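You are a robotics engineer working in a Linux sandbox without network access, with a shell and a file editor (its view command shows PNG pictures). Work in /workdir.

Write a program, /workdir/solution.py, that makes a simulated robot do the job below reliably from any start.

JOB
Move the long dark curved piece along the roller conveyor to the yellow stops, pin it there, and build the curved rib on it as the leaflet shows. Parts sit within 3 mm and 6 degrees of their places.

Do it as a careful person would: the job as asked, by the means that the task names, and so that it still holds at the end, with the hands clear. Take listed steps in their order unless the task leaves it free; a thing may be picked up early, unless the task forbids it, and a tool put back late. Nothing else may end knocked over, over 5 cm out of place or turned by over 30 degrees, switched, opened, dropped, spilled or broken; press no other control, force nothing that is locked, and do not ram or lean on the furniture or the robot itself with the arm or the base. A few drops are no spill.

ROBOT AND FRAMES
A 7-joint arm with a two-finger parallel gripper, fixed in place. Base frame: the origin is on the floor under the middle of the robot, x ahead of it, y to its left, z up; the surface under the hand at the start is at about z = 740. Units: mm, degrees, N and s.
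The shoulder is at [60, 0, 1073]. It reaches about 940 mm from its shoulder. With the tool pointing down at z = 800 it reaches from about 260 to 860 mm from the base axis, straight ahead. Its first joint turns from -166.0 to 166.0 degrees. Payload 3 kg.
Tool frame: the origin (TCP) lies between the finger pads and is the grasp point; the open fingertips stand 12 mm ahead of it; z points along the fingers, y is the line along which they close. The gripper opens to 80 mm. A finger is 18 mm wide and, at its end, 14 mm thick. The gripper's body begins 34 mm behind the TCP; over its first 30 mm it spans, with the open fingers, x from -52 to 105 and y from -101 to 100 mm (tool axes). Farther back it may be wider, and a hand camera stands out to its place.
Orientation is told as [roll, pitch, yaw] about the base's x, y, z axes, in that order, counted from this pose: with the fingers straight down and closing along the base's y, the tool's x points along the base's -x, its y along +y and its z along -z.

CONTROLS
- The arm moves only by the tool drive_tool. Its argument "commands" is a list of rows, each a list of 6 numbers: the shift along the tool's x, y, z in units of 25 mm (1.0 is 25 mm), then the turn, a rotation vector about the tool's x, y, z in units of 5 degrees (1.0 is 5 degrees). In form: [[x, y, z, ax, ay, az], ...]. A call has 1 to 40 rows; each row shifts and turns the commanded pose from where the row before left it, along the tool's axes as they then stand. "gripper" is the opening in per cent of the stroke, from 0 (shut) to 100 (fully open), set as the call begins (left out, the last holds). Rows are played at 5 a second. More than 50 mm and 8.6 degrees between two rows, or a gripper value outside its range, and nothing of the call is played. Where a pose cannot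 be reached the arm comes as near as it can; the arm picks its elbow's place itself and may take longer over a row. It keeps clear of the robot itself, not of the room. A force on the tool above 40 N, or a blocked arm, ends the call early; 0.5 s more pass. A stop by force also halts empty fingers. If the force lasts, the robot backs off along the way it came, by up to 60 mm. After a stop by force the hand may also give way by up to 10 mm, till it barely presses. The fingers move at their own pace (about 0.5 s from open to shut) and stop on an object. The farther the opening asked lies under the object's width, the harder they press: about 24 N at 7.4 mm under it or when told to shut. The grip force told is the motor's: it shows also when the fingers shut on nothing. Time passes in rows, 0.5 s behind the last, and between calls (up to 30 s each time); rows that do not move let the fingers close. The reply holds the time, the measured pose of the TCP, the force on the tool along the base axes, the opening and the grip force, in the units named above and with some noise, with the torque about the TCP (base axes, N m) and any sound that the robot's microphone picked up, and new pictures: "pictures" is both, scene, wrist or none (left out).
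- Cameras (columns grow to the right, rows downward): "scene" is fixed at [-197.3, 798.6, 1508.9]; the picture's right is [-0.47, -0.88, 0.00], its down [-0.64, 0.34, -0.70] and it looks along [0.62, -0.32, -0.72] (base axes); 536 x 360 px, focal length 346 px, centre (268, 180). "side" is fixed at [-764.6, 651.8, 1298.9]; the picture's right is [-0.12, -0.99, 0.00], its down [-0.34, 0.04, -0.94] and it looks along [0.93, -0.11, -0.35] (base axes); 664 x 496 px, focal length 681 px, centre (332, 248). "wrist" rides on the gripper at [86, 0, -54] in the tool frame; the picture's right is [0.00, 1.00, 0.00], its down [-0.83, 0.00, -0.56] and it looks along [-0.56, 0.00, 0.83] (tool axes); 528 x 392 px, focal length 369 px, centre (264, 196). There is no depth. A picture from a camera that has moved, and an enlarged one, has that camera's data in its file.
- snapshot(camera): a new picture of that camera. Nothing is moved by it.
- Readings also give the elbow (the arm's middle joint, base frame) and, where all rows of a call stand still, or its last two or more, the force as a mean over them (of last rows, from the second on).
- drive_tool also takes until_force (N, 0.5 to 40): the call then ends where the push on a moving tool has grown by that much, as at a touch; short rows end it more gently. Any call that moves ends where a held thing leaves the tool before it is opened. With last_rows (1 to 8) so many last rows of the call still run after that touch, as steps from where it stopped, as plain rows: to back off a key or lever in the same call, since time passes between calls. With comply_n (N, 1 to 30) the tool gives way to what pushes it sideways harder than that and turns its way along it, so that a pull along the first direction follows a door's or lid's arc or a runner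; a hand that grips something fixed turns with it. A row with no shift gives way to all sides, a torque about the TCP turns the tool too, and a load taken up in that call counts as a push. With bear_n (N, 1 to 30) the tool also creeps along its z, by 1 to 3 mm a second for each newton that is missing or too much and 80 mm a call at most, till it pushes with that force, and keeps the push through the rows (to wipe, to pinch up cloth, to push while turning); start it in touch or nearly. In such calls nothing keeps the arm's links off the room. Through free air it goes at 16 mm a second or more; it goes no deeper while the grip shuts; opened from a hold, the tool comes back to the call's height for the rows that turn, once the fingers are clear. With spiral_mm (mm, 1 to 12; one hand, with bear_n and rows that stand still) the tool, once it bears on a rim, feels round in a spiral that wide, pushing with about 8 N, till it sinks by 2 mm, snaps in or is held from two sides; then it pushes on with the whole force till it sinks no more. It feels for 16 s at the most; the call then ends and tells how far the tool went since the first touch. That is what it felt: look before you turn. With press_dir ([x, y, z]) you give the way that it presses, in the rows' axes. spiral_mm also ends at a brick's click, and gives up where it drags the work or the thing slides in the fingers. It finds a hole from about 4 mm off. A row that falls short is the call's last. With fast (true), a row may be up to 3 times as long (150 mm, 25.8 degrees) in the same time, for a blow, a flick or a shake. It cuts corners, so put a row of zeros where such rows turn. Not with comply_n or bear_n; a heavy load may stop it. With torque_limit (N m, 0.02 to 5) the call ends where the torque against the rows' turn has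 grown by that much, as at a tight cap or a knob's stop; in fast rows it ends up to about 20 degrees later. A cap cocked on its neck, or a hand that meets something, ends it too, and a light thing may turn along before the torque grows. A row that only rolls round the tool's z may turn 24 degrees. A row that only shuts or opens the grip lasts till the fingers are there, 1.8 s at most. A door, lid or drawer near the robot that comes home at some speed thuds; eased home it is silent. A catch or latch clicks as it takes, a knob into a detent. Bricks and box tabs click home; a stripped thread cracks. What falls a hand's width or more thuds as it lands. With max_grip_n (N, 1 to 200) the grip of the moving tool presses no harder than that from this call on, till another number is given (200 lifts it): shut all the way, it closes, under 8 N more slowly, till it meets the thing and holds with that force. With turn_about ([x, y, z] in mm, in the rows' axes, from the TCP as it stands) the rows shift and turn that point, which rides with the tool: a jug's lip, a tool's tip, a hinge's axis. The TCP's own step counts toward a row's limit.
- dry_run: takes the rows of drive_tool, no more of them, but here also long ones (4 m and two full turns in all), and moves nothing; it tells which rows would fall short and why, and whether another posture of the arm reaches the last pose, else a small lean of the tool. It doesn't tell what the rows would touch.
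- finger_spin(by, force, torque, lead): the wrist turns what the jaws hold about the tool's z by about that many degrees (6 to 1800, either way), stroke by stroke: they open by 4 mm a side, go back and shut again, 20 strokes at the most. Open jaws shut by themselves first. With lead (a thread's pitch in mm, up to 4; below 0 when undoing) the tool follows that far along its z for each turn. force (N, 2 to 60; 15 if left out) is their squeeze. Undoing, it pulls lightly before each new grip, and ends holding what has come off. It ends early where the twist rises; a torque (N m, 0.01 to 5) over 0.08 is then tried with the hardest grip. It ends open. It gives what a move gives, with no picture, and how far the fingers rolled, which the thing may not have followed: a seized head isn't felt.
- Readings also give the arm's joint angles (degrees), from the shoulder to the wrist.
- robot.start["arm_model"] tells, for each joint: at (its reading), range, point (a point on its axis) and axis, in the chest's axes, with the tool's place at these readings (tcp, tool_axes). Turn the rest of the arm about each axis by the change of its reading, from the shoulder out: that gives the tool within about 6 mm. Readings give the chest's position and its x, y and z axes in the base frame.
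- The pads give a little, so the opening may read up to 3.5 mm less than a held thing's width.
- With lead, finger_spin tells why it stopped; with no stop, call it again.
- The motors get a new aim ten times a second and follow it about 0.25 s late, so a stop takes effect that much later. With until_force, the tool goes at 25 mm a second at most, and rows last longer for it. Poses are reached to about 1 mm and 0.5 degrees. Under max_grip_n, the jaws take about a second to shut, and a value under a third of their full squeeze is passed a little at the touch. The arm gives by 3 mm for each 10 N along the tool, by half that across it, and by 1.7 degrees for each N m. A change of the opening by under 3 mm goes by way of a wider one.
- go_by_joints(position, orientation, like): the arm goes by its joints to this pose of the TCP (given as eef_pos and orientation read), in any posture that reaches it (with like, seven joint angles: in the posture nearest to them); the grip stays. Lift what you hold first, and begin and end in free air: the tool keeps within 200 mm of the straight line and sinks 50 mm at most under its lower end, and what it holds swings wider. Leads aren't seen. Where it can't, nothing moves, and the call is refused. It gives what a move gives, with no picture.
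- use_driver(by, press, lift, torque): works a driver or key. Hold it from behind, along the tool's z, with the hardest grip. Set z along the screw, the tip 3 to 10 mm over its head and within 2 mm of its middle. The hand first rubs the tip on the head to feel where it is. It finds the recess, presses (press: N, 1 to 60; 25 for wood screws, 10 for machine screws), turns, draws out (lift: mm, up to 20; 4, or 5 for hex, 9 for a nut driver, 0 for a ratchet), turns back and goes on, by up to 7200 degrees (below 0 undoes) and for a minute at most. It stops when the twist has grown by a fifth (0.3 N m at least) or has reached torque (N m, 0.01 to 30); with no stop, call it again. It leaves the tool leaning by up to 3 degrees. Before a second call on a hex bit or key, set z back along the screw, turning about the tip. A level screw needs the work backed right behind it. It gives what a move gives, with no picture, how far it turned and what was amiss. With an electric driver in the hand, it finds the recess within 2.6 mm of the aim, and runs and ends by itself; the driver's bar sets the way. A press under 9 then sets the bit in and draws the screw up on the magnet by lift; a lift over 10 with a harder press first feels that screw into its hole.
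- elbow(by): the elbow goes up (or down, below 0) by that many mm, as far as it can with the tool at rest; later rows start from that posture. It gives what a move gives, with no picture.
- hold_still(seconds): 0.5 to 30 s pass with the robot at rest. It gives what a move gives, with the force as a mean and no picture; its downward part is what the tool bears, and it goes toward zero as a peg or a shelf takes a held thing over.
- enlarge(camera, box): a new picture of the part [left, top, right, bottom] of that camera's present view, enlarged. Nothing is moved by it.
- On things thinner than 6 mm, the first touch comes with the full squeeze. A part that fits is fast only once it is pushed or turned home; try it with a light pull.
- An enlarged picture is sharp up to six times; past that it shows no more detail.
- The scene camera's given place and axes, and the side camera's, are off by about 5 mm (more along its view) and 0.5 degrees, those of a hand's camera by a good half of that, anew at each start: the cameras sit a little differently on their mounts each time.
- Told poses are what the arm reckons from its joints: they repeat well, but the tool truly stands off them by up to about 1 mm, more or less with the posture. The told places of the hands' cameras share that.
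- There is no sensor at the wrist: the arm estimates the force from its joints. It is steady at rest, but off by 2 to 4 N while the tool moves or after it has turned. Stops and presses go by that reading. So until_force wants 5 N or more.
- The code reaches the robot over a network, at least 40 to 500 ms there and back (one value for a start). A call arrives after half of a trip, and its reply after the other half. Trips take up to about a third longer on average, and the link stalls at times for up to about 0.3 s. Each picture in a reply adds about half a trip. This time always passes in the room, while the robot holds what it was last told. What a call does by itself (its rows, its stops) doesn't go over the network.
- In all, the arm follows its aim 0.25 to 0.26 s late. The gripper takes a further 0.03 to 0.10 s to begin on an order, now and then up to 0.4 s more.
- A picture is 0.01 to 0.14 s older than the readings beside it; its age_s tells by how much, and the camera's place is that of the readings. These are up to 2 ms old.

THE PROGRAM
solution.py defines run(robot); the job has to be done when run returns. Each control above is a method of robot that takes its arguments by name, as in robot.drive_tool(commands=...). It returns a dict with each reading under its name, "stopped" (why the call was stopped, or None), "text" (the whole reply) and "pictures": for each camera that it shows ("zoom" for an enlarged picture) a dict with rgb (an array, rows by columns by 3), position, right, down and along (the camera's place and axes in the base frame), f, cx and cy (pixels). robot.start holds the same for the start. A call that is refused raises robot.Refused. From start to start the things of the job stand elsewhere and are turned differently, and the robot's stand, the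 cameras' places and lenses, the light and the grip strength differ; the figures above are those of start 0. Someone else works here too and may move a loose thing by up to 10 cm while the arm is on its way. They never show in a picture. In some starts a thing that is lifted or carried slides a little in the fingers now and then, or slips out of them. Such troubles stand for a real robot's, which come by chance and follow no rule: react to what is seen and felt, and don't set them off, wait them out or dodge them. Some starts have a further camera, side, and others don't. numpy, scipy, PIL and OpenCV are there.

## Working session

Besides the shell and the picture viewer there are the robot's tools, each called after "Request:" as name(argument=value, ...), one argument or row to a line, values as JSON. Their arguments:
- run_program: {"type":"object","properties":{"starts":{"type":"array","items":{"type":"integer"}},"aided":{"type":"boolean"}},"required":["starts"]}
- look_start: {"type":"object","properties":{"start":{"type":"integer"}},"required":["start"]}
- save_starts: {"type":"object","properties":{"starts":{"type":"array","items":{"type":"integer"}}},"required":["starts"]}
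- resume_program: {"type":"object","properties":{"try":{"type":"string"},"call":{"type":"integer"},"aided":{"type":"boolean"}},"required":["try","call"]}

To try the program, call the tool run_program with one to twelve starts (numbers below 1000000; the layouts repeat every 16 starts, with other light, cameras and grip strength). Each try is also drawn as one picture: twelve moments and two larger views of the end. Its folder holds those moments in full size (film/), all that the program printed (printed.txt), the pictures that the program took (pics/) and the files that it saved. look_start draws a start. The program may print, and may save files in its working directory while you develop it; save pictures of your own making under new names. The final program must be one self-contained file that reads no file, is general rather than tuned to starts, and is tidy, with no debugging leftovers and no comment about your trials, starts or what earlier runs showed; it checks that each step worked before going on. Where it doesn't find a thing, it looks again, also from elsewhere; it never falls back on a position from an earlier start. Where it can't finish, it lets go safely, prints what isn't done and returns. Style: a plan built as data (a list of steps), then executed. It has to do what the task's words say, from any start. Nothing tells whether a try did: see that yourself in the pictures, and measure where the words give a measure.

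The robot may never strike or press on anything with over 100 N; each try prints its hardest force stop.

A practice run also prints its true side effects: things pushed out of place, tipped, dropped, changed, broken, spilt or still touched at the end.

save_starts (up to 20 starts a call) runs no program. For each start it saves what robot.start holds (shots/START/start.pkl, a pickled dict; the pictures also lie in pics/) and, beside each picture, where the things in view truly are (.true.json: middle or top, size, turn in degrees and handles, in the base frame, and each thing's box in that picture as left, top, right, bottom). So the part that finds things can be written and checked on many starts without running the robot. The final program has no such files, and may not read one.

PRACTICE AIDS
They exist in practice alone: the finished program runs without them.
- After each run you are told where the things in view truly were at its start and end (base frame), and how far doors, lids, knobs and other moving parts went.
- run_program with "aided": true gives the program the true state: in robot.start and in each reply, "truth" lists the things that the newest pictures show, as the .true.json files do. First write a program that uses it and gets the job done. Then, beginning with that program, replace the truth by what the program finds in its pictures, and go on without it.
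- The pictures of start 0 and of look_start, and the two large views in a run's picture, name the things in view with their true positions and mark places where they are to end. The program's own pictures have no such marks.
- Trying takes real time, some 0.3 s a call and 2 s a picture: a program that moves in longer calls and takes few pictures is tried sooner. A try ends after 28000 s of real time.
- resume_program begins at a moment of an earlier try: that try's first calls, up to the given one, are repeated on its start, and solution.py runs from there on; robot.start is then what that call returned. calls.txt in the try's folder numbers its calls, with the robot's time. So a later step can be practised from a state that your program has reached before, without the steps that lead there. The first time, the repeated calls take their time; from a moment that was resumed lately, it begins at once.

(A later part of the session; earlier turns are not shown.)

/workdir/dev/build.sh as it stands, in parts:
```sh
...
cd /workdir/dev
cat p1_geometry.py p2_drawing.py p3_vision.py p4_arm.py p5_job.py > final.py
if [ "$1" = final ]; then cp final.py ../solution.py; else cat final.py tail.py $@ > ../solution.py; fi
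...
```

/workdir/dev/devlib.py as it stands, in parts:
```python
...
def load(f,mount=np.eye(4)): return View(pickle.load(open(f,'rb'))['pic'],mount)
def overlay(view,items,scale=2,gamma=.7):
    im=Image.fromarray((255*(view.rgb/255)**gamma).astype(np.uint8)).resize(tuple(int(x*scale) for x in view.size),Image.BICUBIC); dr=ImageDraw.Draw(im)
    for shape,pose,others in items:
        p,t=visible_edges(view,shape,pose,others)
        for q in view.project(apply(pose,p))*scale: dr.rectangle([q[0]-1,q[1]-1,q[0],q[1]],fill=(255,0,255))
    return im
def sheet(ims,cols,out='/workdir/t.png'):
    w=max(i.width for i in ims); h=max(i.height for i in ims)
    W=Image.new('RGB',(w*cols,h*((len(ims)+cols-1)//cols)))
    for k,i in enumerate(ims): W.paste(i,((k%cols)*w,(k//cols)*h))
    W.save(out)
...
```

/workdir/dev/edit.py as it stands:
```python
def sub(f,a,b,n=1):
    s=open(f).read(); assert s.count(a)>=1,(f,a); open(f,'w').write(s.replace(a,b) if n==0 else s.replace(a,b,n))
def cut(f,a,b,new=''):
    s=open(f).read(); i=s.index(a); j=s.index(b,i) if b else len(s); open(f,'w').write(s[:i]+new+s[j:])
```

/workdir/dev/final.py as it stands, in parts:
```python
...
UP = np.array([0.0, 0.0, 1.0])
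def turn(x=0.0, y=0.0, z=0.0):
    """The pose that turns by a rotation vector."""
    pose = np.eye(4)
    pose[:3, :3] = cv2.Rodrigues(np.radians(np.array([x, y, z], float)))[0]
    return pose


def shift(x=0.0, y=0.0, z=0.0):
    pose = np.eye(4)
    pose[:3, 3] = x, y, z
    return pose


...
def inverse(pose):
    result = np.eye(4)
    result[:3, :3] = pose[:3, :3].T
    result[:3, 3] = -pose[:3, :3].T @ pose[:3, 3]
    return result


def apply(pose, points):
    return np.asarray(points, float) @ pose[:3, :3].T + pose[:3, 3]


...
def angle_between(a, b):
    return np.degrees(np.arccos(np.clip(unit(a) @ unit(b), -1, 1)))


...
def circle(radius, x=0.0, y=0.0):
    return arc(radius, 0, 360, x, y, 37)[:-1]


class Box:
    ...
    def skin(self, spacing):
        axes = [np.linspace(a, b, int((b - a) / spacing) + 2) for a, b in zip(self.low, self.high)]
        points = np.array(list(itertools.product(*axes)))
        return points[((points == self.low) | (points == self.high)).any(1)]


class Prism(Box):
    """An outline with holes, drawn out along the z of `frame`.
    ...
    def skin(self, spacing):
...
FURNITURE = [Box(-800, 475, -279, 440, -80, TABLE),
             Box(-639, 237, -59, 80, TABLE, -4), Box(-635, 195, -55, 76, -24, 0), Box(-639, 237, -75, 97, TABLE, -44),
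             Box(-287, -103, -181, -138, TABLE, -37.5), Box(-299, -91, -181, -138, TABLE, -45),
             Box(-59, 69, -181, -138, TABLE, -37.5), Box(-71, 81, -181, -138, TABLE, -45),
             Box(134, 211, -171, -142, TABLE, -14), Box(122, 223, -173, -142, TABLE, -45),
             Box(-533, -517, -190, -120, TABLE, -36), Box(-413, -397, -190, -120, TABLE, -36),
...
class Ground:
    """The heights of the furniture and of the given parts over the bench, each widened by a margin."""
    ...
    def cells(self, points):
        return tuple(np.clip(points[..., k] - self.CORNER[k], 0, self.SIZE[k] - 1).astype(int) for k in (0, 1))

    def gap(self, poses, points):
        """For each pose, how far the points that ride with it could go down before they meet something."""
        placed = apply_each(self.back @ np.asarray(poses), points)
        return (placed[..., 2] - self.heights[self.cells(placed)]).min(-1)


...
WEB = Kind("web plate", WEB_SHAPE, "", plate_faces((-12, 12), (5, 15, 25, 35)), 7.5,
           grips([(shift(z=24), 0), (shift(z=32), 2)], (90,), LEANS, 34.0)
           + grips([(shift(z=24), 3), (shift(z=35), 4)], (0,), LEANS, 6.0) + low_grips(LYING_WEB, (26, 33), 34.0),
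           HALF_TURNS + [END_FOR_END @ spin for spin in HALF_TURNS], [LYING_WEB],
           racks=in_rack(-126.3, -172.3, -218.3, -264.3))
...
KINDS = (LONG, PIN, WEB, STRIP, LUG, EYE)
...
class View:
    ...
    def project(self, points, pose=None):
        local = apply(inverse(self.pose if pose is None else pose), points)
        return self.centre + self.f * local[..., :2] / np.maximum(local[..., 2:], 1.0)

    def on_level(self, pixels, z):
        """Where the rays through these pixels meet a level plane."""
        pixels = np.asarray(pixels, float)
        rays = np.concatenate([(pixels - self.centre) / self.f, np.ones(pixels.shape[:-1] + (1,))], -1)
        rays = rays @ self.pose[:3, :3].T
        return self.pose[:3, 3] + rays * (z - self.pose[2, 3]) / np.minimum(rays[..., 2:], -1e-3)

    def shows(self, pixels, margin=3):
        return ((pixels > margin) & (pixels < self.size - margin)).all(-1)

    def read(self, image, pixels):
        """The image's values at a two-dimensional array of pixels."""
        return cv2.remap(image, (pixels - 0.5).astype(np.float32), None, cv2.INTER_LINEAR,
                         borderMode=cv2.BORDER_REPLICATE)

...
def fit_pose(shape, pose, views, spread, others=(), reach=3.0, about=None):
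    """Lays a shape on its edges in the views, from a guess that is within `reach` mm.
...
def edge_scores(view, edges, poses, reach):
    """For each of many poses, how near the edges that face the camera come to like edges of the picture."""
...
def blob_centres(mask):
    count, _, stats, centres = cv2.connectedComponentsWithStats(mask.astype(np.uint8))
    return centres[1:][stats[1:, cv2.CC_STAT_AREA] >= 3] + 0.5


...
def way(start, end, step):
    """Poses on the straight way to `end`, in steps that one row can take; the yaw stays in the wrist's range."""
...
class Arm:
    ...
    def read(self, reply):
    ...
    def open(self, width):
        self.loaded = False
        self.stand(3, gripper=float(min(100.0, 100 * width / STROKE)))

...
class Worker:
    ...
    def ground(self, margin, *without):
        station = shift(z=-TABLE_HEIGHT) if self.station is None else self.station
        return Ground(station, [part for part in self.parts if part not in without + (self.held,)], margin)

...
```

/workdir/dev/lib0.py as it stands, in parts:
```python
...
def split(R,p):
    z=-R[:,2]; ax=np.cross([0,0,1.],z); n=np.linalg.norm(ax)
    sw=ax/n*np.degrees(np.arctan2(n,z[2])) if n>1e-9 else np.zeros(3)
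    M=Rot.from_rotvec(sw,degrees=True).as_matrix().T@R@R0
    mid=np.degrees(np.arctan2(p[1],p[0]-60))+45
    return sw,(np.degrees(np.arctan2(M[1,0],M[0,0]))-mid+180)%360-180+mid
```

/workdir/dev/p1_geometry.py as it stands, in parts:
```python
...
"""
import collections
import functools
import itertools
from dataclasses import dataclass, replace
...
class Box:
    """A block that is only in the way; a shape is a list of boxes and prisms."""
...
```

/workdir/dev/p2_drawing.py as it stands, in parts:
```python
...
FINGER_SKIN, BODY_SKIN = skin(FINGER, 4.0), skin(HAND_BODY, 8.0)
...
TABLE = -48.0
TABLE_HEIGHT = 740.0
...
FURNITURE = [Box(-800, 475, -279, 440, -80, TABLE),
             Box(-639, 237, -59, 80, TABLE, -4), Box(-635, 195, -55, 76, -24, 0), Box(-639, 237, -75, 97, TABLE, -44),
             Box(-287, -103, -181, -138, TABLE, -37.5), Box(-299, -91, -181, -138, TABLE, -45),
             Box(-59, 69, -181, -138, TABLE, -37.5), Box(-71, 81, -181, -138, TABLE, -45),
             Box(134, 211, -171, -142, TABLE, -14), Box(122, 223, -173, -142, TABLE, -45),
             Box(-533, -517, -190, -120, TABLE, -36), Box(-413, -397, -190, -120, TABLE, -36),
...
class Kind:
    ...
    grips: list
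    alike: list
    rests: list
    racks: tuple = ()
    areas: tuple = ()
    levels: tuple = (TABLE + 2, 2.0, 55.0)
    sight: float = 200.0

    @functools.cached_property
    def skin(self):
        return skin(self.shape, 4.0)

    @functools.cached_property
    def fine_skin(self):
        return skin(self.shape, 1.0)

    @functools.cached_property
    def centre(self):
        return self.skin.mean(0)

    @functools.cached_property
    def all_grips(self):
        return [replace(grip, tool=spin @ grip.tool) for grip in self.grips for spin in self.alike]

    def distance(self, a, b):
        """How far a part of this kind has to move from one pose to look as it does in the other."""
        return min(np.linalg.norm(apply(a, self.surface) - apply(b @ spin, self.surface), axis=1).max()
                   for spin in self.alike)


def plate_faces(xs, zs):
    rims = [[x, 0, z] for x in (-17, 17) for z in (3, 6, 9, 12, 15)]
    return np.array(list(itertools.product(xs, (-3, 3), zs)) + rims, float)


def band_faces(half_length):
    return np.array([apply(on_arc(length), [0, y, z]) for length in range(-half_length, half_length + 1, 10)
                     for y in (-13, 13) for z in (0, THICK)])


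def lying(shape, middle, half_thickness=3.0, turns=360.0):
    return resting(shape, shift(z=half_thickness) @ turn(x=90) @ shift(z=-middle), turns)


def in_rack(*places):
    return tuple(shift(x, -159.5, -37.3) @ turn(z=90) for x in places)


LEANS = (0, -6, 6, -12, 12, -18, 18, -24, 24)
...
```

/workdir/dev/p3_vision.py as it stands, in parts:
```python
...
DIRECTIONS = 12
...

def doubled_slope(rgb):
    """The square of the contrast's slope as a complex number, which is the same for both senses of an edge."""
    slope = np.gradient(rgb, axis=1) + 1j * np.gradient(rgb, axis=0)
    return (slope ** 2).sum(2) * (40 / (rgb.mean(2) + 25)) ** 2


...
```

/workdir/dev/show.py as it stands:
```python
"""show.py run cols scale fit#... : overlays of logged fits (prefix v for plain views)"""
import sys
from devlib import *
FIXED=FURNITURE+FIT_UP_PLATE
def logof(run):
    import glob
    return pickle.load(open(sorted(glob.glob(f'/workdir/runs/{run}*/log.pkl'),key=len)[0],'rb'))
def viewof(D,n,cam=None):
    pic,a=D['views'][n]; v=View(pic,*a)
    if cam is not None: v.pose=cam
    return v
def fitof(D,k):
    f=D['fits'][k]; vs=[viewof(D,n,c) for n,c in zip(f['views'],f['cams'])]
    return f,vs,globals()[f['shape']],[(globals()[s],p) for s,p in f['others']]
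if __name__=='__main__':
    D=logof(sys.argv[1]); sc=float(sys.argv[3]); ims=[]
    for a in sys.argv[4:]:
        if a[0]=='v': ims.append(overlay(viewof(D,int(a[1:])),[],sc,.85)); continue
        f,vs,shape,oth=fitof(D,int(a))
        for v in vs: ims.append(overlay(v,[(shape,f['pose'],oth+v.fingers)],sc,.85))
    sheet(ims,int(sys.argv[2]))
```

```bash
cd /workdir/dev; cat > cases.py <<'E'
from show import *
import glob
np.set_printoptions(precision=1,suppress=True,linewidth=200)
KN={k.name:k for k in KINDS}
def allcases(runs=('025',)):
    for run in runs:
        for r in sorted(glob.glob(f'/workdir/runs/{run}_*')):
            D=pickle.load(open(r+'/log.pkl','rb'))
            for i,c in enumerate(D.get('cases',[])): yield r.split('/')[-1],i,D,c
if __name__=='__main__':
    for n,(r,i,D,c) in enumerate(allcases()):
        S=inverse(c['after']['state']['station']); t=c['truth']
        print(n,r,i,c['kind'],'from',apply(S,c['at'][:3,3]).round(),'->',t and (apply(S,t['centre']).round(),t['tilt']),len(c['close']))
E
python3 cases.py; python3 - <<'E'
from show import *
D=logof('024_start2'); S=D['surveys'][0]['state']['station']
for z in (-10,-14,-18,-22,-26):
    out=[]
    for n in (45,46,48):
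        v=viewof(D,n); x,y=np.meshgrid(np.arange(120,230,.25),np.arange(-185,-125,.25))
        im=v.read(v.rgb,v.project(apply(S,np.dstack([x,y,np.full(x.shape,z)])))).mean(2)
        c=blob_centres(cv2.erode((im<70).astype(np.uint8),np.ones((15,15))))
        b=np.argwhere(im>205); 
        out.append(((c*.25+[120,-185]).round(1).tolist(), (np.percentile(b,[.2,99.8],axis=0)[:,::-1]*.25+[120,-185]).round().tolist() if len(b) else None))
    print(z,out)
E
```

```text
0 025_start0 0 locating pin from [153.  -3.  76.] -> (array([153.,  10.,  24.]), 33) 4
1 025_start0 1 web plate from [-18. -37.  72.] -> (array([ -39., -228.,  -45.]), 90) 4
2 025_start0 2 web plate from [-148. -107.   71.] -> (array([-149., -108.,  -21.]), 0) 4
3 025_start0 3 web plate from [-167. -157.   63.] -> (array([-164., -203.,  -30.]), 94) 4
4 025_start0 4 web plate from [-124. -152.   63.] -> (array([-127., -444., -785.]), 90) 0
5 025_start0 5 short curved strip from [-400. -188.   21.] -> (array([-407., -210.,  -38.]), 16) 4
6 025_start11 0 web plate from [59.  0. 73.] -> (array([ 52., -43.,  16.]), 90) 4
7 025_start11 1 web plate from [-218. -159.   72.] -> (array([-197., -233.,  -46.]), 90) 4
8 025_start11 2 web plate from [-121. -129.   64.] -> (array([-118., -103.,  -32.]), 90) 4
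9 025_start11 3 short curved strip from [-155.  -85.   66.] -> (array([-155.,  -99.,  -19.]), 13) 4
10 025_start13 0 locating pin from [ 185. -114.   34.] -> (array([ 164., -102.,  -39.]), 90) 4
11 025_start13 1 web plate from [50. -4. 73.] -> (array([  87., -115.,  -44.]), 93) 4
12 025_start13 2 web plate from [-216. -159.   72.] -> (array([-188., -253.,  -46.]), 90) 4
13 025_start13 3 web plate from [-137. -114.   65.] -> (array([-109., -113.,  -46.]), 90) 4
14 025_start13 4 web plate from [-124. -160.   61.] -> (array([ -49., -230.,  -32.]), 90) 4
15 025_start13 5 short curved strip from [-464. -133.    6.] -> (array([-475., -141.,  -33.]), 0) 4
16 025_start3 0 locating pin from [-152.   -1.   76.] -> (array([-153.,   -0.,   11.]), 0) 4
17 025_start3 1 web plate from [-211. -154.   72.] -> (array([-212., -155.,  -11.]), 0) 4
18 025_start3 2 web plate from [-165. -149.   61.] -> (array([-165., -150.,  -11.]), 0) 4
19 025_start3 3 fixing lug from [  53. -116.  112.] -> (array([  55., -116.,  -29.]), 0) 4
20 025_start3 4 lifting eye from [  4. -11. 120.] -> (array([-50.,  43.,   9.]), 75) 4
21 025_start7 0 locating pin from [  -3. -212.   44.] -> (array([  -1., -213.,  -24.]), 0) 4
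22 025_start7 1 locating pin from [ 36. -53.  74.] -> (array([ 87., -85., -39.]), 90) 4
23 025_start7 2 web plate from [  6. -27.  74.] -> (array([  5., -27.,  27.]), 0) 4
24 025_start7 3 web plate from [-78. -52.  71.] -> (array([-39., -25.,   3.]), 90) 4
25 025_start7 4 web plate from [-151. -125.   64.] -> None 0
26 025_start7 5 web plate from [-115. -119.   62.] -> None 0
27 025_start7 6 short curved strip from [-453. -197.   14.] -> None 0
28 025_start8 0 locating pin from [ 194. -170.   72.] -> (array([ 276., -256.,  -38.]), 90) 4
29 025_start8 1 web plate from [-34. -20.  73.] -> (array([ -14., -109.,  -45.]), 90) 4
30 025_start8 2 web plate from [-138. -114.   66.] -> (array([-149., -104.,  -45.]), 90) 4
31 025_start8 3 web plate from [-114.  -81.   67.] -> (array([ -82., -112.,  -45.]), 90) 4
-10 [([[148.6, -158.2], [196.6, -157.6]], [[128.0, -176.0], [215.0, -141.0]]), ([[155.5, -157.6], [203.7, -157.8]], [[143.0, -174.0], [215.0, -141.0]]), ([[146.7, -150.8], [194.2, -150.8], [159.5, -126.1], [141.6, -125.8]], [[135.0, -185.0], [206.0, -135.0]])]
-14 [([[148.9, -157.2], [197.5, -156.7]], [[128.0, -176.0], [216.0, -140.0]]), ([[202.6, -156.9], [153.9, -156.7]], [[141.0, -174.0], [214.0, -140.0]]), ([[147.7, -151.9], [195.9, -151.9], [142.5, -127.4], [161.6, -127.7]], [[136.0, -185.0], [208.0, -136.0]])]
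-18 [([[149.3, -156.3], [198.3, -155.8]], [[128.0, -175.0], [217.0, -139.0]]), ([[152.3, -155.8], [201.6, -156.0]], [[139.0, -173.0], [214.0, -139.0]]), ([[148.7, -153.0], [197.5, -153.0], [162.9, -128.5], [143.5, -128.2]], [[136.0, -185.0], [210.0, -136.0]])]
-22 [([[149.6, -155.4], [199.2, -154.9]], [[128.0, -174.0], [218.0, -138.0]]), ([[150.8, -154.8], [200.6, -155.0]], [[138.0, -172.0], [213.0, -138.0]]), ([[149.7, -154.1], [199.1, -154.1], [164.7, -129.3], [144.0, -129.0]], [[138.0, -185.0], [212.0, -137.0]])]
-26 [([[150.0, -154.5], [200.1, -154.0]], [[128.0, -173.0], [219.0, -136.0]]), ([[149.2, -153.9], [199.5, -154.1]], [[136.0, -172.0], [212.0, -137.0]]), ([[150.8, -155.1], [200.8, -155.1], [166.0, -130.1], [177.8, -130.1], [145.1, -129.7]], [[138.0, -185.0], [214.0, -138.0]])]
```

```bash
cd /workdir/dev; cat > c1.py <<'E'
from cases import *
def changed(before, after, level):
    pixels = np.dstack(np.meshgrid(*map(np.arange, after.size))) + 0.5
    there = before.project(after.on_level(pixels, level))
    old, new = np.log(before.read(before.rgb, there) + 20), np.log(after.rgb + 20)
    new -= np.median(new - old, axis=(0,1))
    kernel = np.ones((3,3))
    return np.maximum(new - cv2.dilate(old, kernel), cv2.erode(old, kernel) - new).max(2) * before.shows(there)
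if __name__=='__main__':
    ims=[]
    C=list(allcases())
    for n in map(int,sys.argv[1:]):
        r,i,D,c=C[n]; p=np.array(c['truth']['centre']) if c['truth'] else c['at'][:3,3]
        pairs=[(viewof(D,a),viewof(D,b)) for a,b in zip(c['before']['views'],c['after']['views'])]
        a,b=min(pairs,key=lambda ab:np.linalg.norm(ab[1].project(p)-ab[1].centre+[0,40]))
        ims+= [overlay(b,[],.6,.85), Image.fromarray((changed(a,b,760).clip(0,.25)*1020).astype(np.uint8)).convert('RGB').resize((316,235))]
    sheet(ims,4)
E
python3 c1.py 1 2 3 7 8 13 17 24 25 26
```

```text
(no output)
```

View /workdir/t.png

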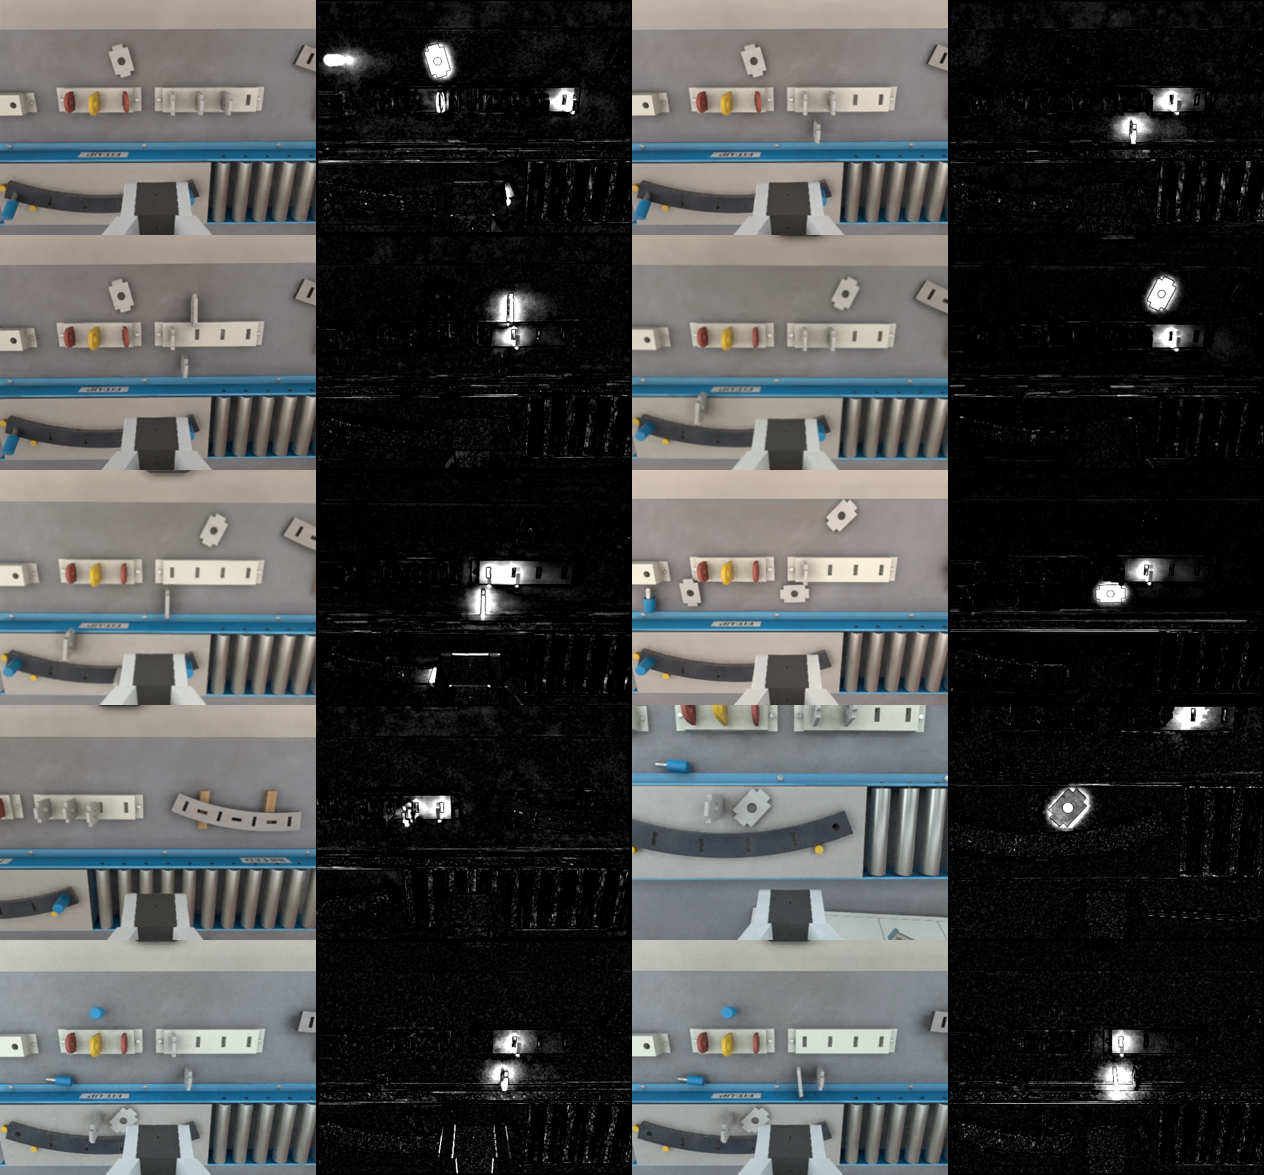

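```bash
cd /workdir/dev; mkdir -p old2; cp p*.py tail.py old2/; python3 - <<'E'
from edit import *
sub('p2_drawing.py','Box(-639, 237, -59, 80, TABLE, -4), Box(-635, 195, -55, 76, -24, 0), Box(-639, 237, -75, 97, TABLE, -44)','Box(-640, 209, -59, 80, TABLE, -4), Box(-635, 195, -55, 76, -24, 0), Box(-640, 209, -75, 97, TABLE, -45)')
sub('p2_drawing.py','Box(134, 211, -171, -142, TABLE, -14), Box(122, 223, -173, -142, TABLE, -45)','Box(137, 213, -173, -137, TABLE, -24), Box(123, 227, -173, -137, TABLE, -45)')
sub('p1_geometry.py','import collections\n','import collections\nimport copy\n')
cut('p3_vision.py','''    @functools.cached_property
    def edge_distances''','def doubled_slope','''    @functools.cached_property
    def edge_maps(self):
        """For each of a number of directions, the picture's edges that run that way."""
        doubled = doubled_slope(self.rgb)
        slope = 100 * np.sqrt(doubled)
        edges = cv2.Canny(slope.real.astype(np.int16), slope.imag.astype(np.int16), 120, 200, L2gradient=True) > 0
        directions = np.linspace(0, 2 * np.pi, DIRECTIONS, endpoint=False)[:, None, None]
        return edges & (np.cos(np.angle(-doubled) - directions) > 0.85)

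    @functools.cached_property
    def edge_distances(self):
        return np.array([cv2.distanceTransform(np.uint8(~edges), cv2.DIST_L2, 5) for edges in self.edge_maps])

    def covered(self, points, radius):
        """The pixels near these points."""
        pixels = self.project(points)
        mask = np.zeros(self.size[::-1], np.uint8)
        mask[tuple(pixels[self.shows(pixels, 0)].astype(int).T[::-1])] = 1
        return widened(mask, radius) > 0

    def news(self, earlier, explained):
        """The view with only the edges that an earlier one from the same place lacks, away from the explained points."""
        there = earlier.project(self.on_level(np.dstack(np.meshgrid(*map(np.arange, self.size))) + 0.5, TABLE_HEIGHT + 20))
        old, new = np.log(earlier.read(earlier.rgb, there) + 20), np.log(self.rgb + 20)
        new -= np.median(new - old, axis=(0, 1))
        change = np.maximum(new - widened(old, 1), -widened(-old, 1) - new).max(2)
        kept = [edges & (earlier.read(widened(np.uint8(former), 2), there) > 0)
                for edges, former in zip(self.edge_maps, earlier.edge_maps)]
        fingers = np.vstack([apply(pose, FINGER_SKIN) for _, pose in self.fingers])
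        view = copy.copy(self)
        view.edge_maps = (self.edge_maps & (widened(change, 2) > 0.1) & ~np.any(kept, 0) & earlier.shows(there)
                          & ~self.covered(explained, 3) & ~self.covered(fingers, 14))
        return view


def widened(image, radius):
    return cv2.dilate(image, np.ones((2 * radius + 1, 2 * radius + 1), np.uint8))


''')
E
cat > c2.py <<'E'
from cases import *
def setup(D,c):
    st=c['after']['state']; now=[(KN[k],p) for k,p in st['parts']]; was=[(KN[k],p) for k,p in c['before']['state']['parts']]
    pts=[apply(p,np.vstack([s.edges[:,:3] for s in k.shape])) for k,p in now]+[apply(p,k.fine_skin) for k,p in was if not any(k is k2 and k.distance(p,p2)<3 for k2,p2 in now)]
    pts=np.vstack(pts)
    A=[viewof(D,a) for a in c['before']['views']]; B=[viewof(D,b) for b in c['after']['views']]
    return st,now,B,[b.news(a,pts) for a,b in zip(A,B)]
if __name__=='__main__':
    ims=[]; C=list(allcases())
    for n in map(int,sys.argv[1:]):
        r,i,D,c=C[n]; p=np.array(c['truth']['centre']) if c['truth'] else c['at'][:3,3]
        st,now,B,N=setup(D,c)
        for b in sorted(N,key=lambda v:np.linalg.norm(v.project(p)-v.centre+[0,40]))[:1]:
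            im=(b.rgb*.8).astype(np.uint8); im[b.edge_maps.any(0)]=(0,255,0); ims.append(Image.fromarray(im).resize((422,313)))
    sheet(ims,3)
E
time python3 c2.py 0 1 2 3 8 17 18 20 24 25 26 9
```

```text
real	0m17.756s
user	0m17.341s
sys	0m1.253s
```

View /workdir/t.png

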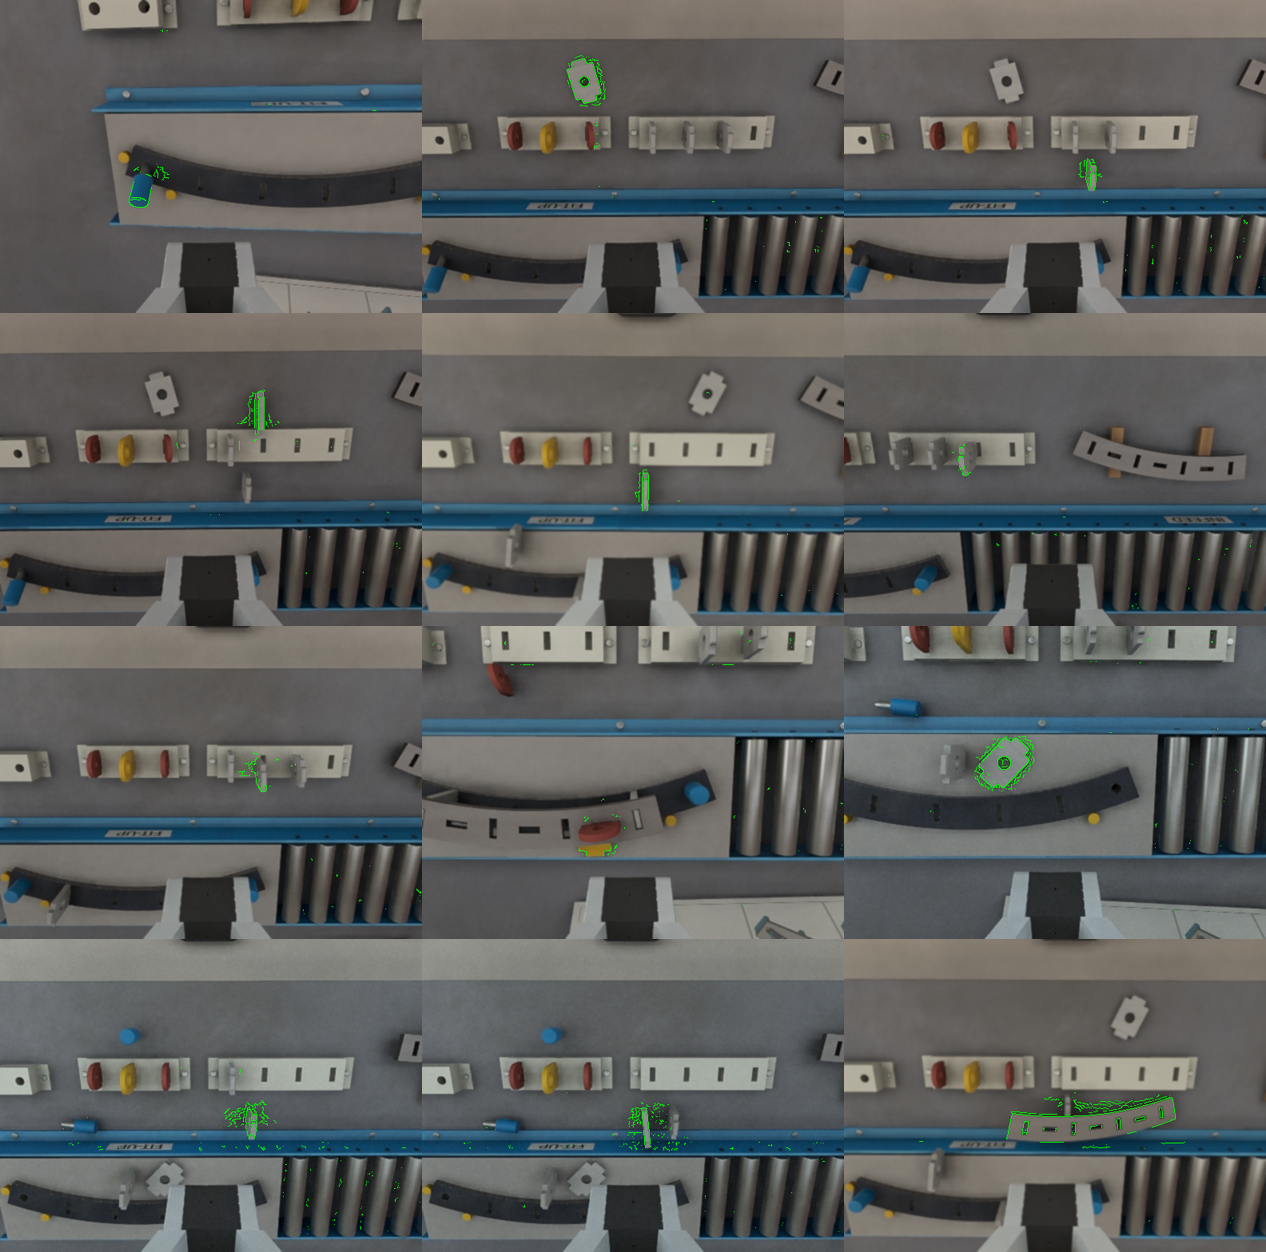

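```bash
cd /workdir/dev; cat > c3.py <<'E'
from c2 import *
import time
class P:
    def __init__(s,k,p): s.kind,s.pose=k,p
def leads(kind, news, ground, station):
    step=4; radius=np.linalg.norm(kind.skin-kind.centre,axis=1).max()
    x,y=np.meshgrid(np.arange(-760,460,step),np.arange(-276,160,step))
    pts=np.dstack([x,y,np.zeros(x.shape)]); pts[...,2]=ground.heights[ground.cells(pts)]+12
    pts=apply(station,pts); tot=0; cnt=0
    for v in news:
        px=v.project(pts); sh=v.shows(px,10)
        d=cv2.GaussianBlur(np.float32(v.edge_maps.any(0)),(0,0),radius/2.5*v.f/(v.pose[2,3]-760))
        tot=tot+v.read(d,px)*sh; cnt=cnt+sh
    ev=tot/(cnt+0.5)
    pk=(ev==ndimage.maximum_filter(ev,int(1.5*radius/step)))&(ev>0.003)
    o=np.argsort(-ev[pk]); return pts[pk][o],ev[pk][o]
if __name__=='__main__':
  for n,(r,i,D,c) in enumerate(allcases()):
    st,now,B,N=setup(D,c); kind=KN[c['kind']]; S=st['station']
    g=Ground(S,[P(*x) for x in now],0)
    L,ev=leads(kind,N,g,S)
    t=c['truth'] and np.array(c['truth']['centre'])
    print(n,c['kind'],[(round(float(e),3), (apply(inverse(S),l)[:2].round().tolist() if t is None else round(float(np.linalg.norm((l-t)[:2]))))) for l,e in list(zip(L,ev))[:5]])
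E
time python3 c3.py
```

```text
0 locating pin [(0.05, 30), (0.036, 88), (0.014, 77), (0.005, 748), (0.004, 662)]
1 web plate [(0.082, 3), (0.013, 242), (0.013, 85), (0.008, 397), (0.005, 342)]
2 web plate [(0.132, 1), (0.005, 203), (0.004, 246), (0.004, 140), (0.003, 612)]
3 web plate [(0.13, 1), (0.005, 329), (0.004, 115)]
4 web plate [(0.01, 270), (0.005, 325), (0.003, 575), (0.003, 522)]
5 short curved strip [(0.028, 75)]
6 web plate [(0.113, 4), (0.009, 189), (0.008, 89), (0.008, 121), (0.006, 381)]
7 web plate [(0.088, 16), (0.007, 175), (0.007, 379), (0.007, 229), (0.006, 423)]
8 web plate [(0.116, 2), (0.005, 182), (0.003, 415), (0.003, 453)]
9 short curved strip [(0.029, 13)]
10 locating pin [(0.105, 10), (0.004, 103)]
11 web plate [(0.088, 11), (0.006, 323), (0.004, 470)]
12 web plate [(0.103, 15), (0.007, 414)]
13 web plate [(0.089, 1), (0.005, 195), (0.005, 423)]
14 web plate [(0.114, 11), (0.014, 430)]
15 short curved strip [(0.018, 103)]
16 locating pin [(0.032, 13), (0.014, 285), (0.007, 214), (0.006, 190), (0.006, 290)]
17 web plate [(0.053, 16), (0.035, 333), (0.017, 363), (0.008, 252), (0.008, 298)]
18 web plate [(0.058, 11), (0.011, 368), (0.007, 145), (0.007, 263), (0.006, 399)]
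19 fixing lug [(0.165, 3), (0.053, 130), (0.05, 172), (0.031, 120), (0.029, 210)]
20 lifting eye [(0.018, 29), (0.01, 25), (0.006, 215), (0.005, 580), (0.004, 413)]
21 locating pin [(0.009, 480), (0.009, 420), (0.009, 332), (0.008, 606), (0.005, 573)]
22 locating pin [(0.124, 10), (0.007, 459), (0.006, 532), (0.005, 683), (0.005, 379)]
23 web plate [(0.17, 1), (0.007, 605), (0.006, 255), (0.005, 426), (0.005, 90)]
24 web plate [(0.11, 18), (0.01, 207), (0.005, 379), (0.005, 551), (0.005, 362)]
25 web plate [(0.188, [-152.0, -100.0]), (0.009, [-252.0, -60.0]), (0.009, [-376.0, -60.0]), (0.008, [-608.0, -60.0]), (0.008, [-232.0, 8.0])]
26 web plate [(0.15, [-108.0, -96.0]), (0.01, [-244.0, -60.0]), (0.008, [-444.0, 48.0]), (0.008, [-580.0, -56.0]), (0.008, [-628.0, -52.0])]
27 short curved strip [(0.026, [-356.0, -240.0])]
28 locating pin [(0.132, 6), (0.01, 529), (0.003, 823)]
29 web plate [(0.085, 6), (0.013, 151), (0.013, 172), (0.009, 155), (0.005, 283)]
30 web plate [(0.101, 9)]
31 web plate [(0.093, 6), (0.004, 479), (0.003, 365)]
real	0m38.942s
user	0m38.838s
sys	0m1.845s
```

```bash
cd /workdir/dev; cat > c4.py <<'E'
from c3 import *
import os
OPT=dict(kv.split('=') for kv in sys.argv[1:] if '=' in kv); G=lambda k,d: type(d)(OPT.get(k,d))
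def scattered(poses,count,spread,about,random):
    noise = random.normal(size=(count, 6)) * spread
    moves = np.tile(np.eye(4), (count, 1, 1))
    moves[:, :3, :3], moves[:, :3, 3] = Rotation.from_rotvec(noise[:, 3:], degrees=True).as_matrix(), noise[:, :3]
    return about @ moves @ inverse(about) @ poses[random.integers(len(poses), size=count)]
def tumble(kind,lead,views,ground,seed=0):
    random=np.random.default_rng(seed)
    edges = random.permutation(np.vstack([solid.edges for solid in kind.shape]).astype(np.float32))
    about=shift(*lead); start=about@shift(*-kind.centre)
    s=G('s',9.)
    poses=scattered(start[None],G('n',30000),(s,s,0,100,100,100),about,random)
    poses[:,2,3]-=ground.gap(poses,edges[:100,:3])
    for count,mm,reach,ne,keep in ((0,0,G('r',6.),100,G('k',300)),(9000,3,4,150,150),(5000,1.5,2.5,250,80),(3000,0.7,1.5,320,3000)):
        if count: poses=np.concatenate([poses,scattered(poses,count,np.array([1,1,1,2.5,2.5,2.5])*mm,about,random)])
        sc=sum(edge_scores(v,edges[:ne],poses,reach) for v in views)
        poses=poses[np.argsort(-sc)[:keep]]
    out=[]
    for p in poses[:600]:
        if all(kind.distance(p,q)>4 for q in out): out.append(p)
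        if len(out)==G('f',3): break
    return out
if __name__=='__main__':
  only=[int(a) for a in sys.argv[1:] if '=' not in a]; ims=[]; good=0; tot=0
  for n,(r,i,D,c) in enumerate(allcases(G('runs','025').split(','))):
    if only and n not in only or not c['close'] or 'strip' in c['kind']: continue
    st,now,B,N=setup(D,c); kind=KN[c['kind']]; S=st['station']
    g=Ground(S,[P(*x) for x in now],0)
    L,ev=leads(kind,N,g,S); t=np.array(c['truth']['centre'])
    lead=min(L[:3],key=lambda l:np.linalg.norm(l-t))
    if np.linalg.norm((lead-t)[:2])>35: lead=t+[5,5,0]
    idx=sorted([k for k in range(len(N)) if N[k].shows(N[k].project(lead),30)],key=lambda k:np.linalg.norm(N[k].project(lead)-N[k].centre))[:G('nv',2)]
    close=[viewof(D,k) for k in c['close']][:G('nc',3)]
    t0=time.process_time()
    fin=tumble(kind,lead,[N[k] for k in idx]+close,g,G('seed',0)); t1=time.process_time()
    oth=[(FURNITURE,S)]+[(k.shape,p) for k,p in now]
    fits=[fit_pose(kind.shape,p,close+[B[k] for k in idx[:1]],(3,3,3,6,6,6),oth,3.0,shift(*apply(p,kind.centre))) for p in fin]
    mid=(kind.skin.max(0)+kind.skin.min(0))/2
    err=[np.linalg.norm(apply(p,mid)-t) for p,s in fits]; b=int(np.argmax([s for p,s in fits]))
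    tot+=1; good+=err[b]<3 and fits[b][1]>.7
    print(n,c['kind'],'tilt',c['truth']['tilt'],'->',round(angle_between(fits[b][0][:3,2],UP)),[(round(s,2),round(float(e),1)) for (p,s),e in zip(fits,err)],'gap',g.gap(fits[b][0],kind.skin).round(1),f't {t1-t0:.0f}+{time.process_time()-t1:.0f}','' if err[b]<3 and fits[b][1]>.7 else 'BAD',flush=True)
    if only:
        for v in close:
            q=v.project(t)*2; ims.append(overlay(v,[(kind.shape,fits[b][0],oth)],2,.85).crop((q[0]-150,q[1]-150,q[0]+150,q[1]+150)))
  print(good,tot)
  if ims: sheet(ims,G('nc',3))
E
time python3 c4.py
```

```text
0 locating pin tilt 33 -> 31 [(0.89, 0.4), (0.93, 0.3), (0.94, 0.4)] gap -1.0 t 5+0 
1 web plate tilt 90 -> 90 [(0.86, 0.9), (0.87, 0.9), (0.87, 0.9)] gap -0.3 t 7+0 
2 web plate tilt 0 -> 0 [(0.82, 0.5), (0.82, 0.5), (0.82, 0.5)] gap 1.1 t 6+0 
3 web plate tilt 94 -> 95 [(0.75, 1.5), (0.66, 2.3), (0.64, 1.6)] gap -6.3 t 6+0 
6 web plate tilt 90 -> 92 [(0.49, 3.2), (0.48, 1.6), (0.64, 2.9)] gap 1.3 t 6+0 BAD
7 web plate tilt 90 -> 90 [(0.71, 0.8), (0.7, 0.9), (0.71, 0.9)] gap -0.3 t 6+0 
8 web plate tilt 90 -> 90 [(0.69, 3.1), (0.8, 3.1), (0.69, 3.0)] gap 2.2 t 6+0 BAD
10 locating pin tilt 90 -> 91 [(0.76, 0.9), (0.78, 0.9), (0.76, 0.9)] gap -0.6 t 5+0 
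11 web plate tilt 93 -> 94 [(0.83, 1.3), (0.83, 1.3), (0.82, 1.3)] gap -0.5 t 6+0 
12 web plate tilt 90 -> 90 [(0.7, 1.5), (0.7, 1.6), (0.7, 1.5)] gap -0.1 t 6+0 
13 web plate tilt 90 -> 90 [(0.78, 0.9), (0.77, 0.9), (0.77, 0.9)] gap -0.6 t 6+0 
14 web plate tilt 90 -> 90 [(0.73, 1.3), (0.53, 5.5), (0.6, 2.4)] gap -0.7 t 6+0 
16 locating pin tilt 0 -> 0 [(0.75, 21.1), (0.73, 21.0), (0.87, 1.4)] gap -13.8 t 4+0 
17 web plate tilt 0 -> 0 [(0.75, 2.3), (0.53, 5.0), (0.46, 3.8)] gap 2.0 t 5+0 
18 web plate tilt 0 -> 1 [(0.73, 2.2), (0.72, 2.0), (0.74, 2.4)] gap 2.0 t 5+0 
19 fixing lug tilt 0 -> 0 [(0.89, 2.4), (0.89, 2.4), (0.64, 1.9)] gap 1.3 t 5+0 
20 lifting eye tilt 75 -> 59 [(0.65, 29.0), (0.59, 29.3), (0.63, 31.4)] gap -15.9 t 5+0 BAD
21 locating pin tilt 0 -> 0 [(0.83, 0.5), (0.84, 0.5), (0.85, 0.6)] gap -0.5 t 4+0 
22 locating pin tilt 90 -> 91 [(0.79, 1.3), (0.8, 1.3), (0.77, 1.2)] gap -0.4 t 4+0 
23 web plate tilt 0 -> 1 [(0.79, 1.3), (0.79, 1.3), (0.78, 1.3)] gap 0.9 t 5+0 
24 web plate tilt 90 -> 89 [(0.8, 1.1), (0.81, 1.1), (0.81, 1.1)] gap 0.0 t 5+0 
28 locating pin tilt 90 -> 91 [(0.77, 0.9), (0.73, 1.4), (0.7, 1.6)] gap -0.4 t 5+0 
29 web plate tilt 90 -> 90 [(0.83, 0.9), (0.83, 0.9), (0.83, 0.9)] gap 0.2 t 6+0 
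30 web plate tilt 90 -> 90 [(0.77, 1.1), (0.78, 0.8), (0.77, 1.1)] gap 0.1 t 6+0 
31 web plate tilt 90 -> 90 [(0.74, 0.7), (0.74, 0.7), (0.74, 0.7)] gap -0.1 t 5+0 
22 25<string>:207: RuntimeWarning: overflow encountered in multiply

real	2m0.997s
user	2m46.213s
sys	0m4.912s
```

```bash
cd /workdir/dev; python3 c4.py 3 6 8 12 nc=4 2>&1 | grep -v Warn
```

```text
3 web plate tilt 94 -> 85 [(0.79, 1.4), (0.79, 1.4), (0.79, 1.4)] gap -6.5 t 7+0 
6 web plate tilt 90 -> 93 [(0.7, 2.9), (0.61, 3.2), (0.7, 2.9)] gap 1.2 t 7+0 
8 web plate tilt 90 -> 89 [(0.67, 3.0), (0.66, 3.0), (0.75, 3.0)] gap 1.9 t 6+0 BAD
12 web plate tilt 90 -> 90 [(0.73, 1.6), (0.73, 1.5), (0.72, 1.5)] gap -1.1 t 6+0 
3 4
```

View /workdir/t.png

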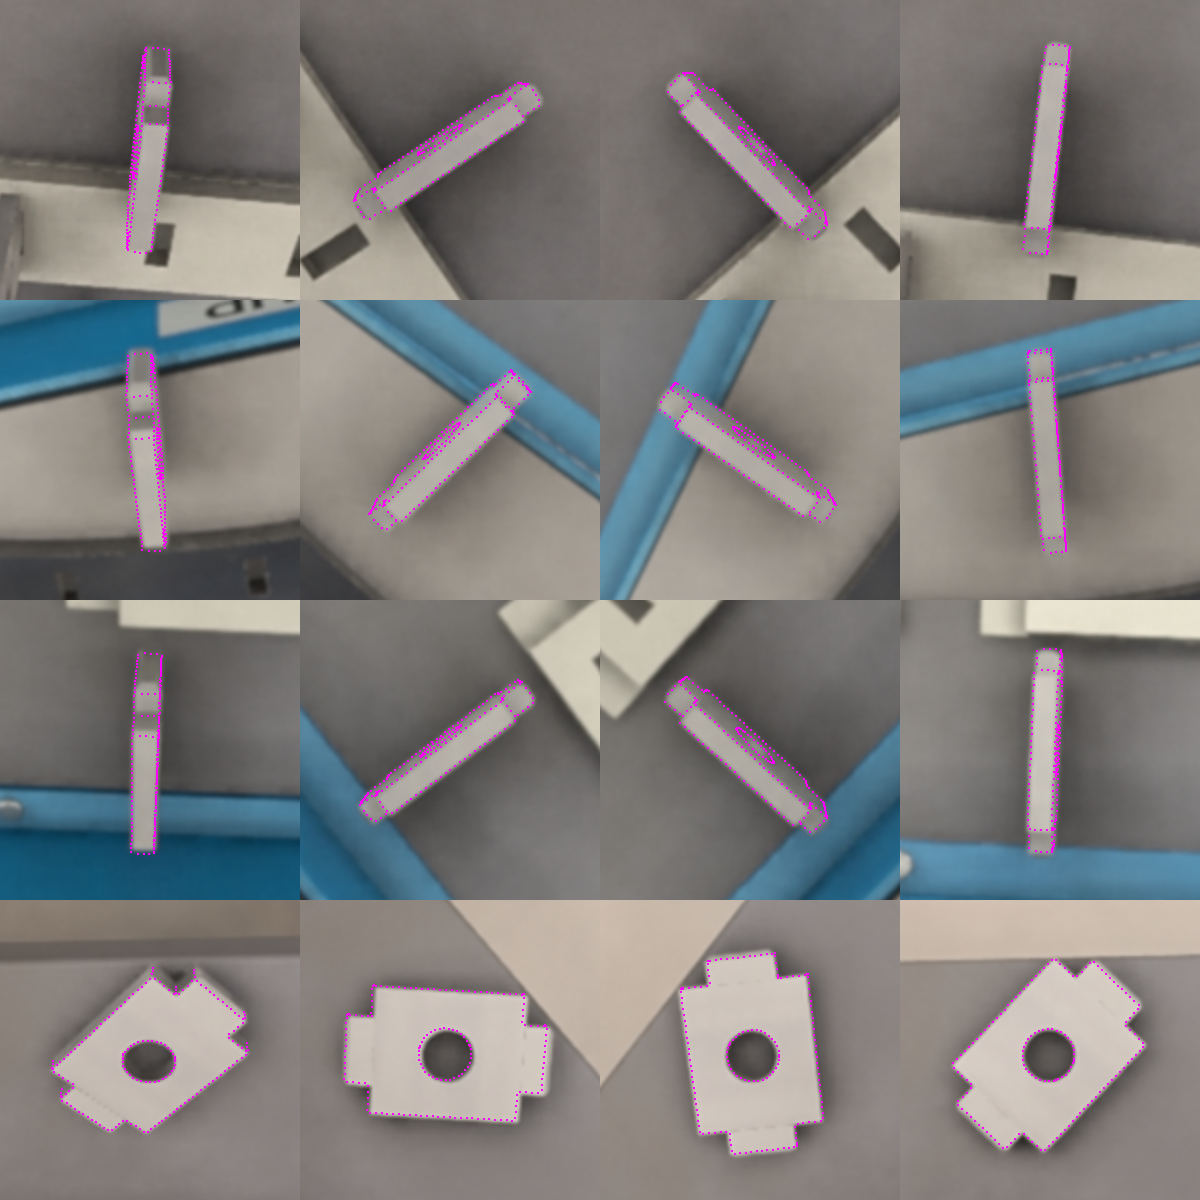

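```bash
cd /workdir/dev; cat > c5.py <<'E'
from c4 import *
C=list(allcases())
def web(t,hw=9,W=17,H=40,r=7,th=3): 
    o=np.array([[-W,0],[-hw,0],[-hw,-t],[hw,-t],[hw,0],[W,0],[W,H],[hw,H],[hw,H+t],[-hw,H+t],[-hw,H],[-W,H]],float)
    return [Prism(o,-th,th,[circle(r,0,20)],frame=turn(x=90))]
for n in (1,7,12,30,2,23,17,8,14):
    r,i,D,c=C[n]; st,now,B,N=setup(D,c); S=st['station']; t=np.array(c['truth']['centre']); g=Ground(S,[P(*x) for x in now],0)
    close=[viewof(D,k) for k in c['close']]; oth=[(FURNITURE,S)]+[(k.shape,p) for k,p in now]
    p=max((fit_pose(WEB.shape,p,close,(3,3,3,6,6,6),oth,3.0) for p in tumble(WEB,t,close,g)),key=lambda x:x[1])[0]
    print(n,c['truth']['tilt'],[(tt,round(fit_pose(web(tt),p,close,(3,3,3,6,6,6),oth,2.0)[1],2)) for tt in (6.5,7,7.5)],[(hw,round(fit_pose(web(7.3,hw),p,close,(3,3,3,6,6,6),oth,2.0)[1],2)) for hw in (8.5,8.8,9.2)],[(th,round(fit_pose(web(7.3,th=th),p,close,(3,3,3,6,6,6),oth,2.0)[1],2)) for th in (2.6,2.8,3,3.2)],flush=True)
E
python3 c5.py 2>&1 | grep -v Warn
```

```text
1 90 [(6.5, 0.86), (7, 0.85), (7.5, 0.82)] [(8.5, 0.79), (8.8, 0.85), (9.2, 0.84)] [(2.6, 0.85), (2.8, 0.85), (3, 0.83), (3.2, 0.83)]
7 90 [(6.5, 0.72), (7, 0.74), (7.5, 0.68)] [(8.5, 0.67), (8.8, 0.72), (9.2, 0.72)] [(2.6, 0.71), (2.8, 0.7), (3, 0.7), (3.2, 0.76)]
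12 90 [(6.5, 0.71), (7, 0.71), (7.5, 0.7)] [(8.5, 0.7), (8.8, 0.72), (9.2, 0.71)] [(2.6, 0.69), (2.8, 0.69), (3, 0.69), (3.2, 0.7)]
30 90 [(6.5, 0.79), (7, 0.78), (7.5, 0.75)] [(8.5, 0.73), (8.8, 0.77), (9.2, 0.77)] [(2.6, 0.76), (2.8, 0.75), (3, 0.76), (3.2, 0.77)]
2 0 [(6.5, 0.84), (7, 0.84), (7.5, 0.84)] [(8.5, 0.83), (8.8, 0.83), (9.2, 0.85)] [(2.6, 0.77), (2.8, 0.82), (3, 0.84), (3.2, 0.78)]
23 0 [(6.5, 0.84), (7, 0.82), (7.5, 0.81)] [(8.5, 0.81), (8.8, 0.82), (9.2, 0.82)] [(2.6, 0.77), (2.8, 0.8), (3, 0.81), (3.2, 0.82)]
17 0 [(6.5, 0.7), (7, 0.71), (7.5, 0.71)] [(8.5, 0.73), (8.8, 0.71), (9.2, 0.7)] [(2.6, 0.68), (2.8, 0.7), (3, 0.71), (3.2, 0.66)]
8 90 [(6.5, 0.74), (7, 0.73), (7.5, 0.69)] [(8.5, 0.69), (8.8, 0.7), (9.2, 0.7)] [(2.6, 0.72), (2.8, 0.71), (3, 0.7), (3.2, 0.71)]
14 90 [(6.5, 0.75), (7, 0.73), (7.5, 0.72)] [(8.5, 0.72), (8.8, 0.73), (9.2, 0.72)] [(2.6, 0.74), (2.8, 0.72), (3, 0.73), (3.2, 0.71)]
```

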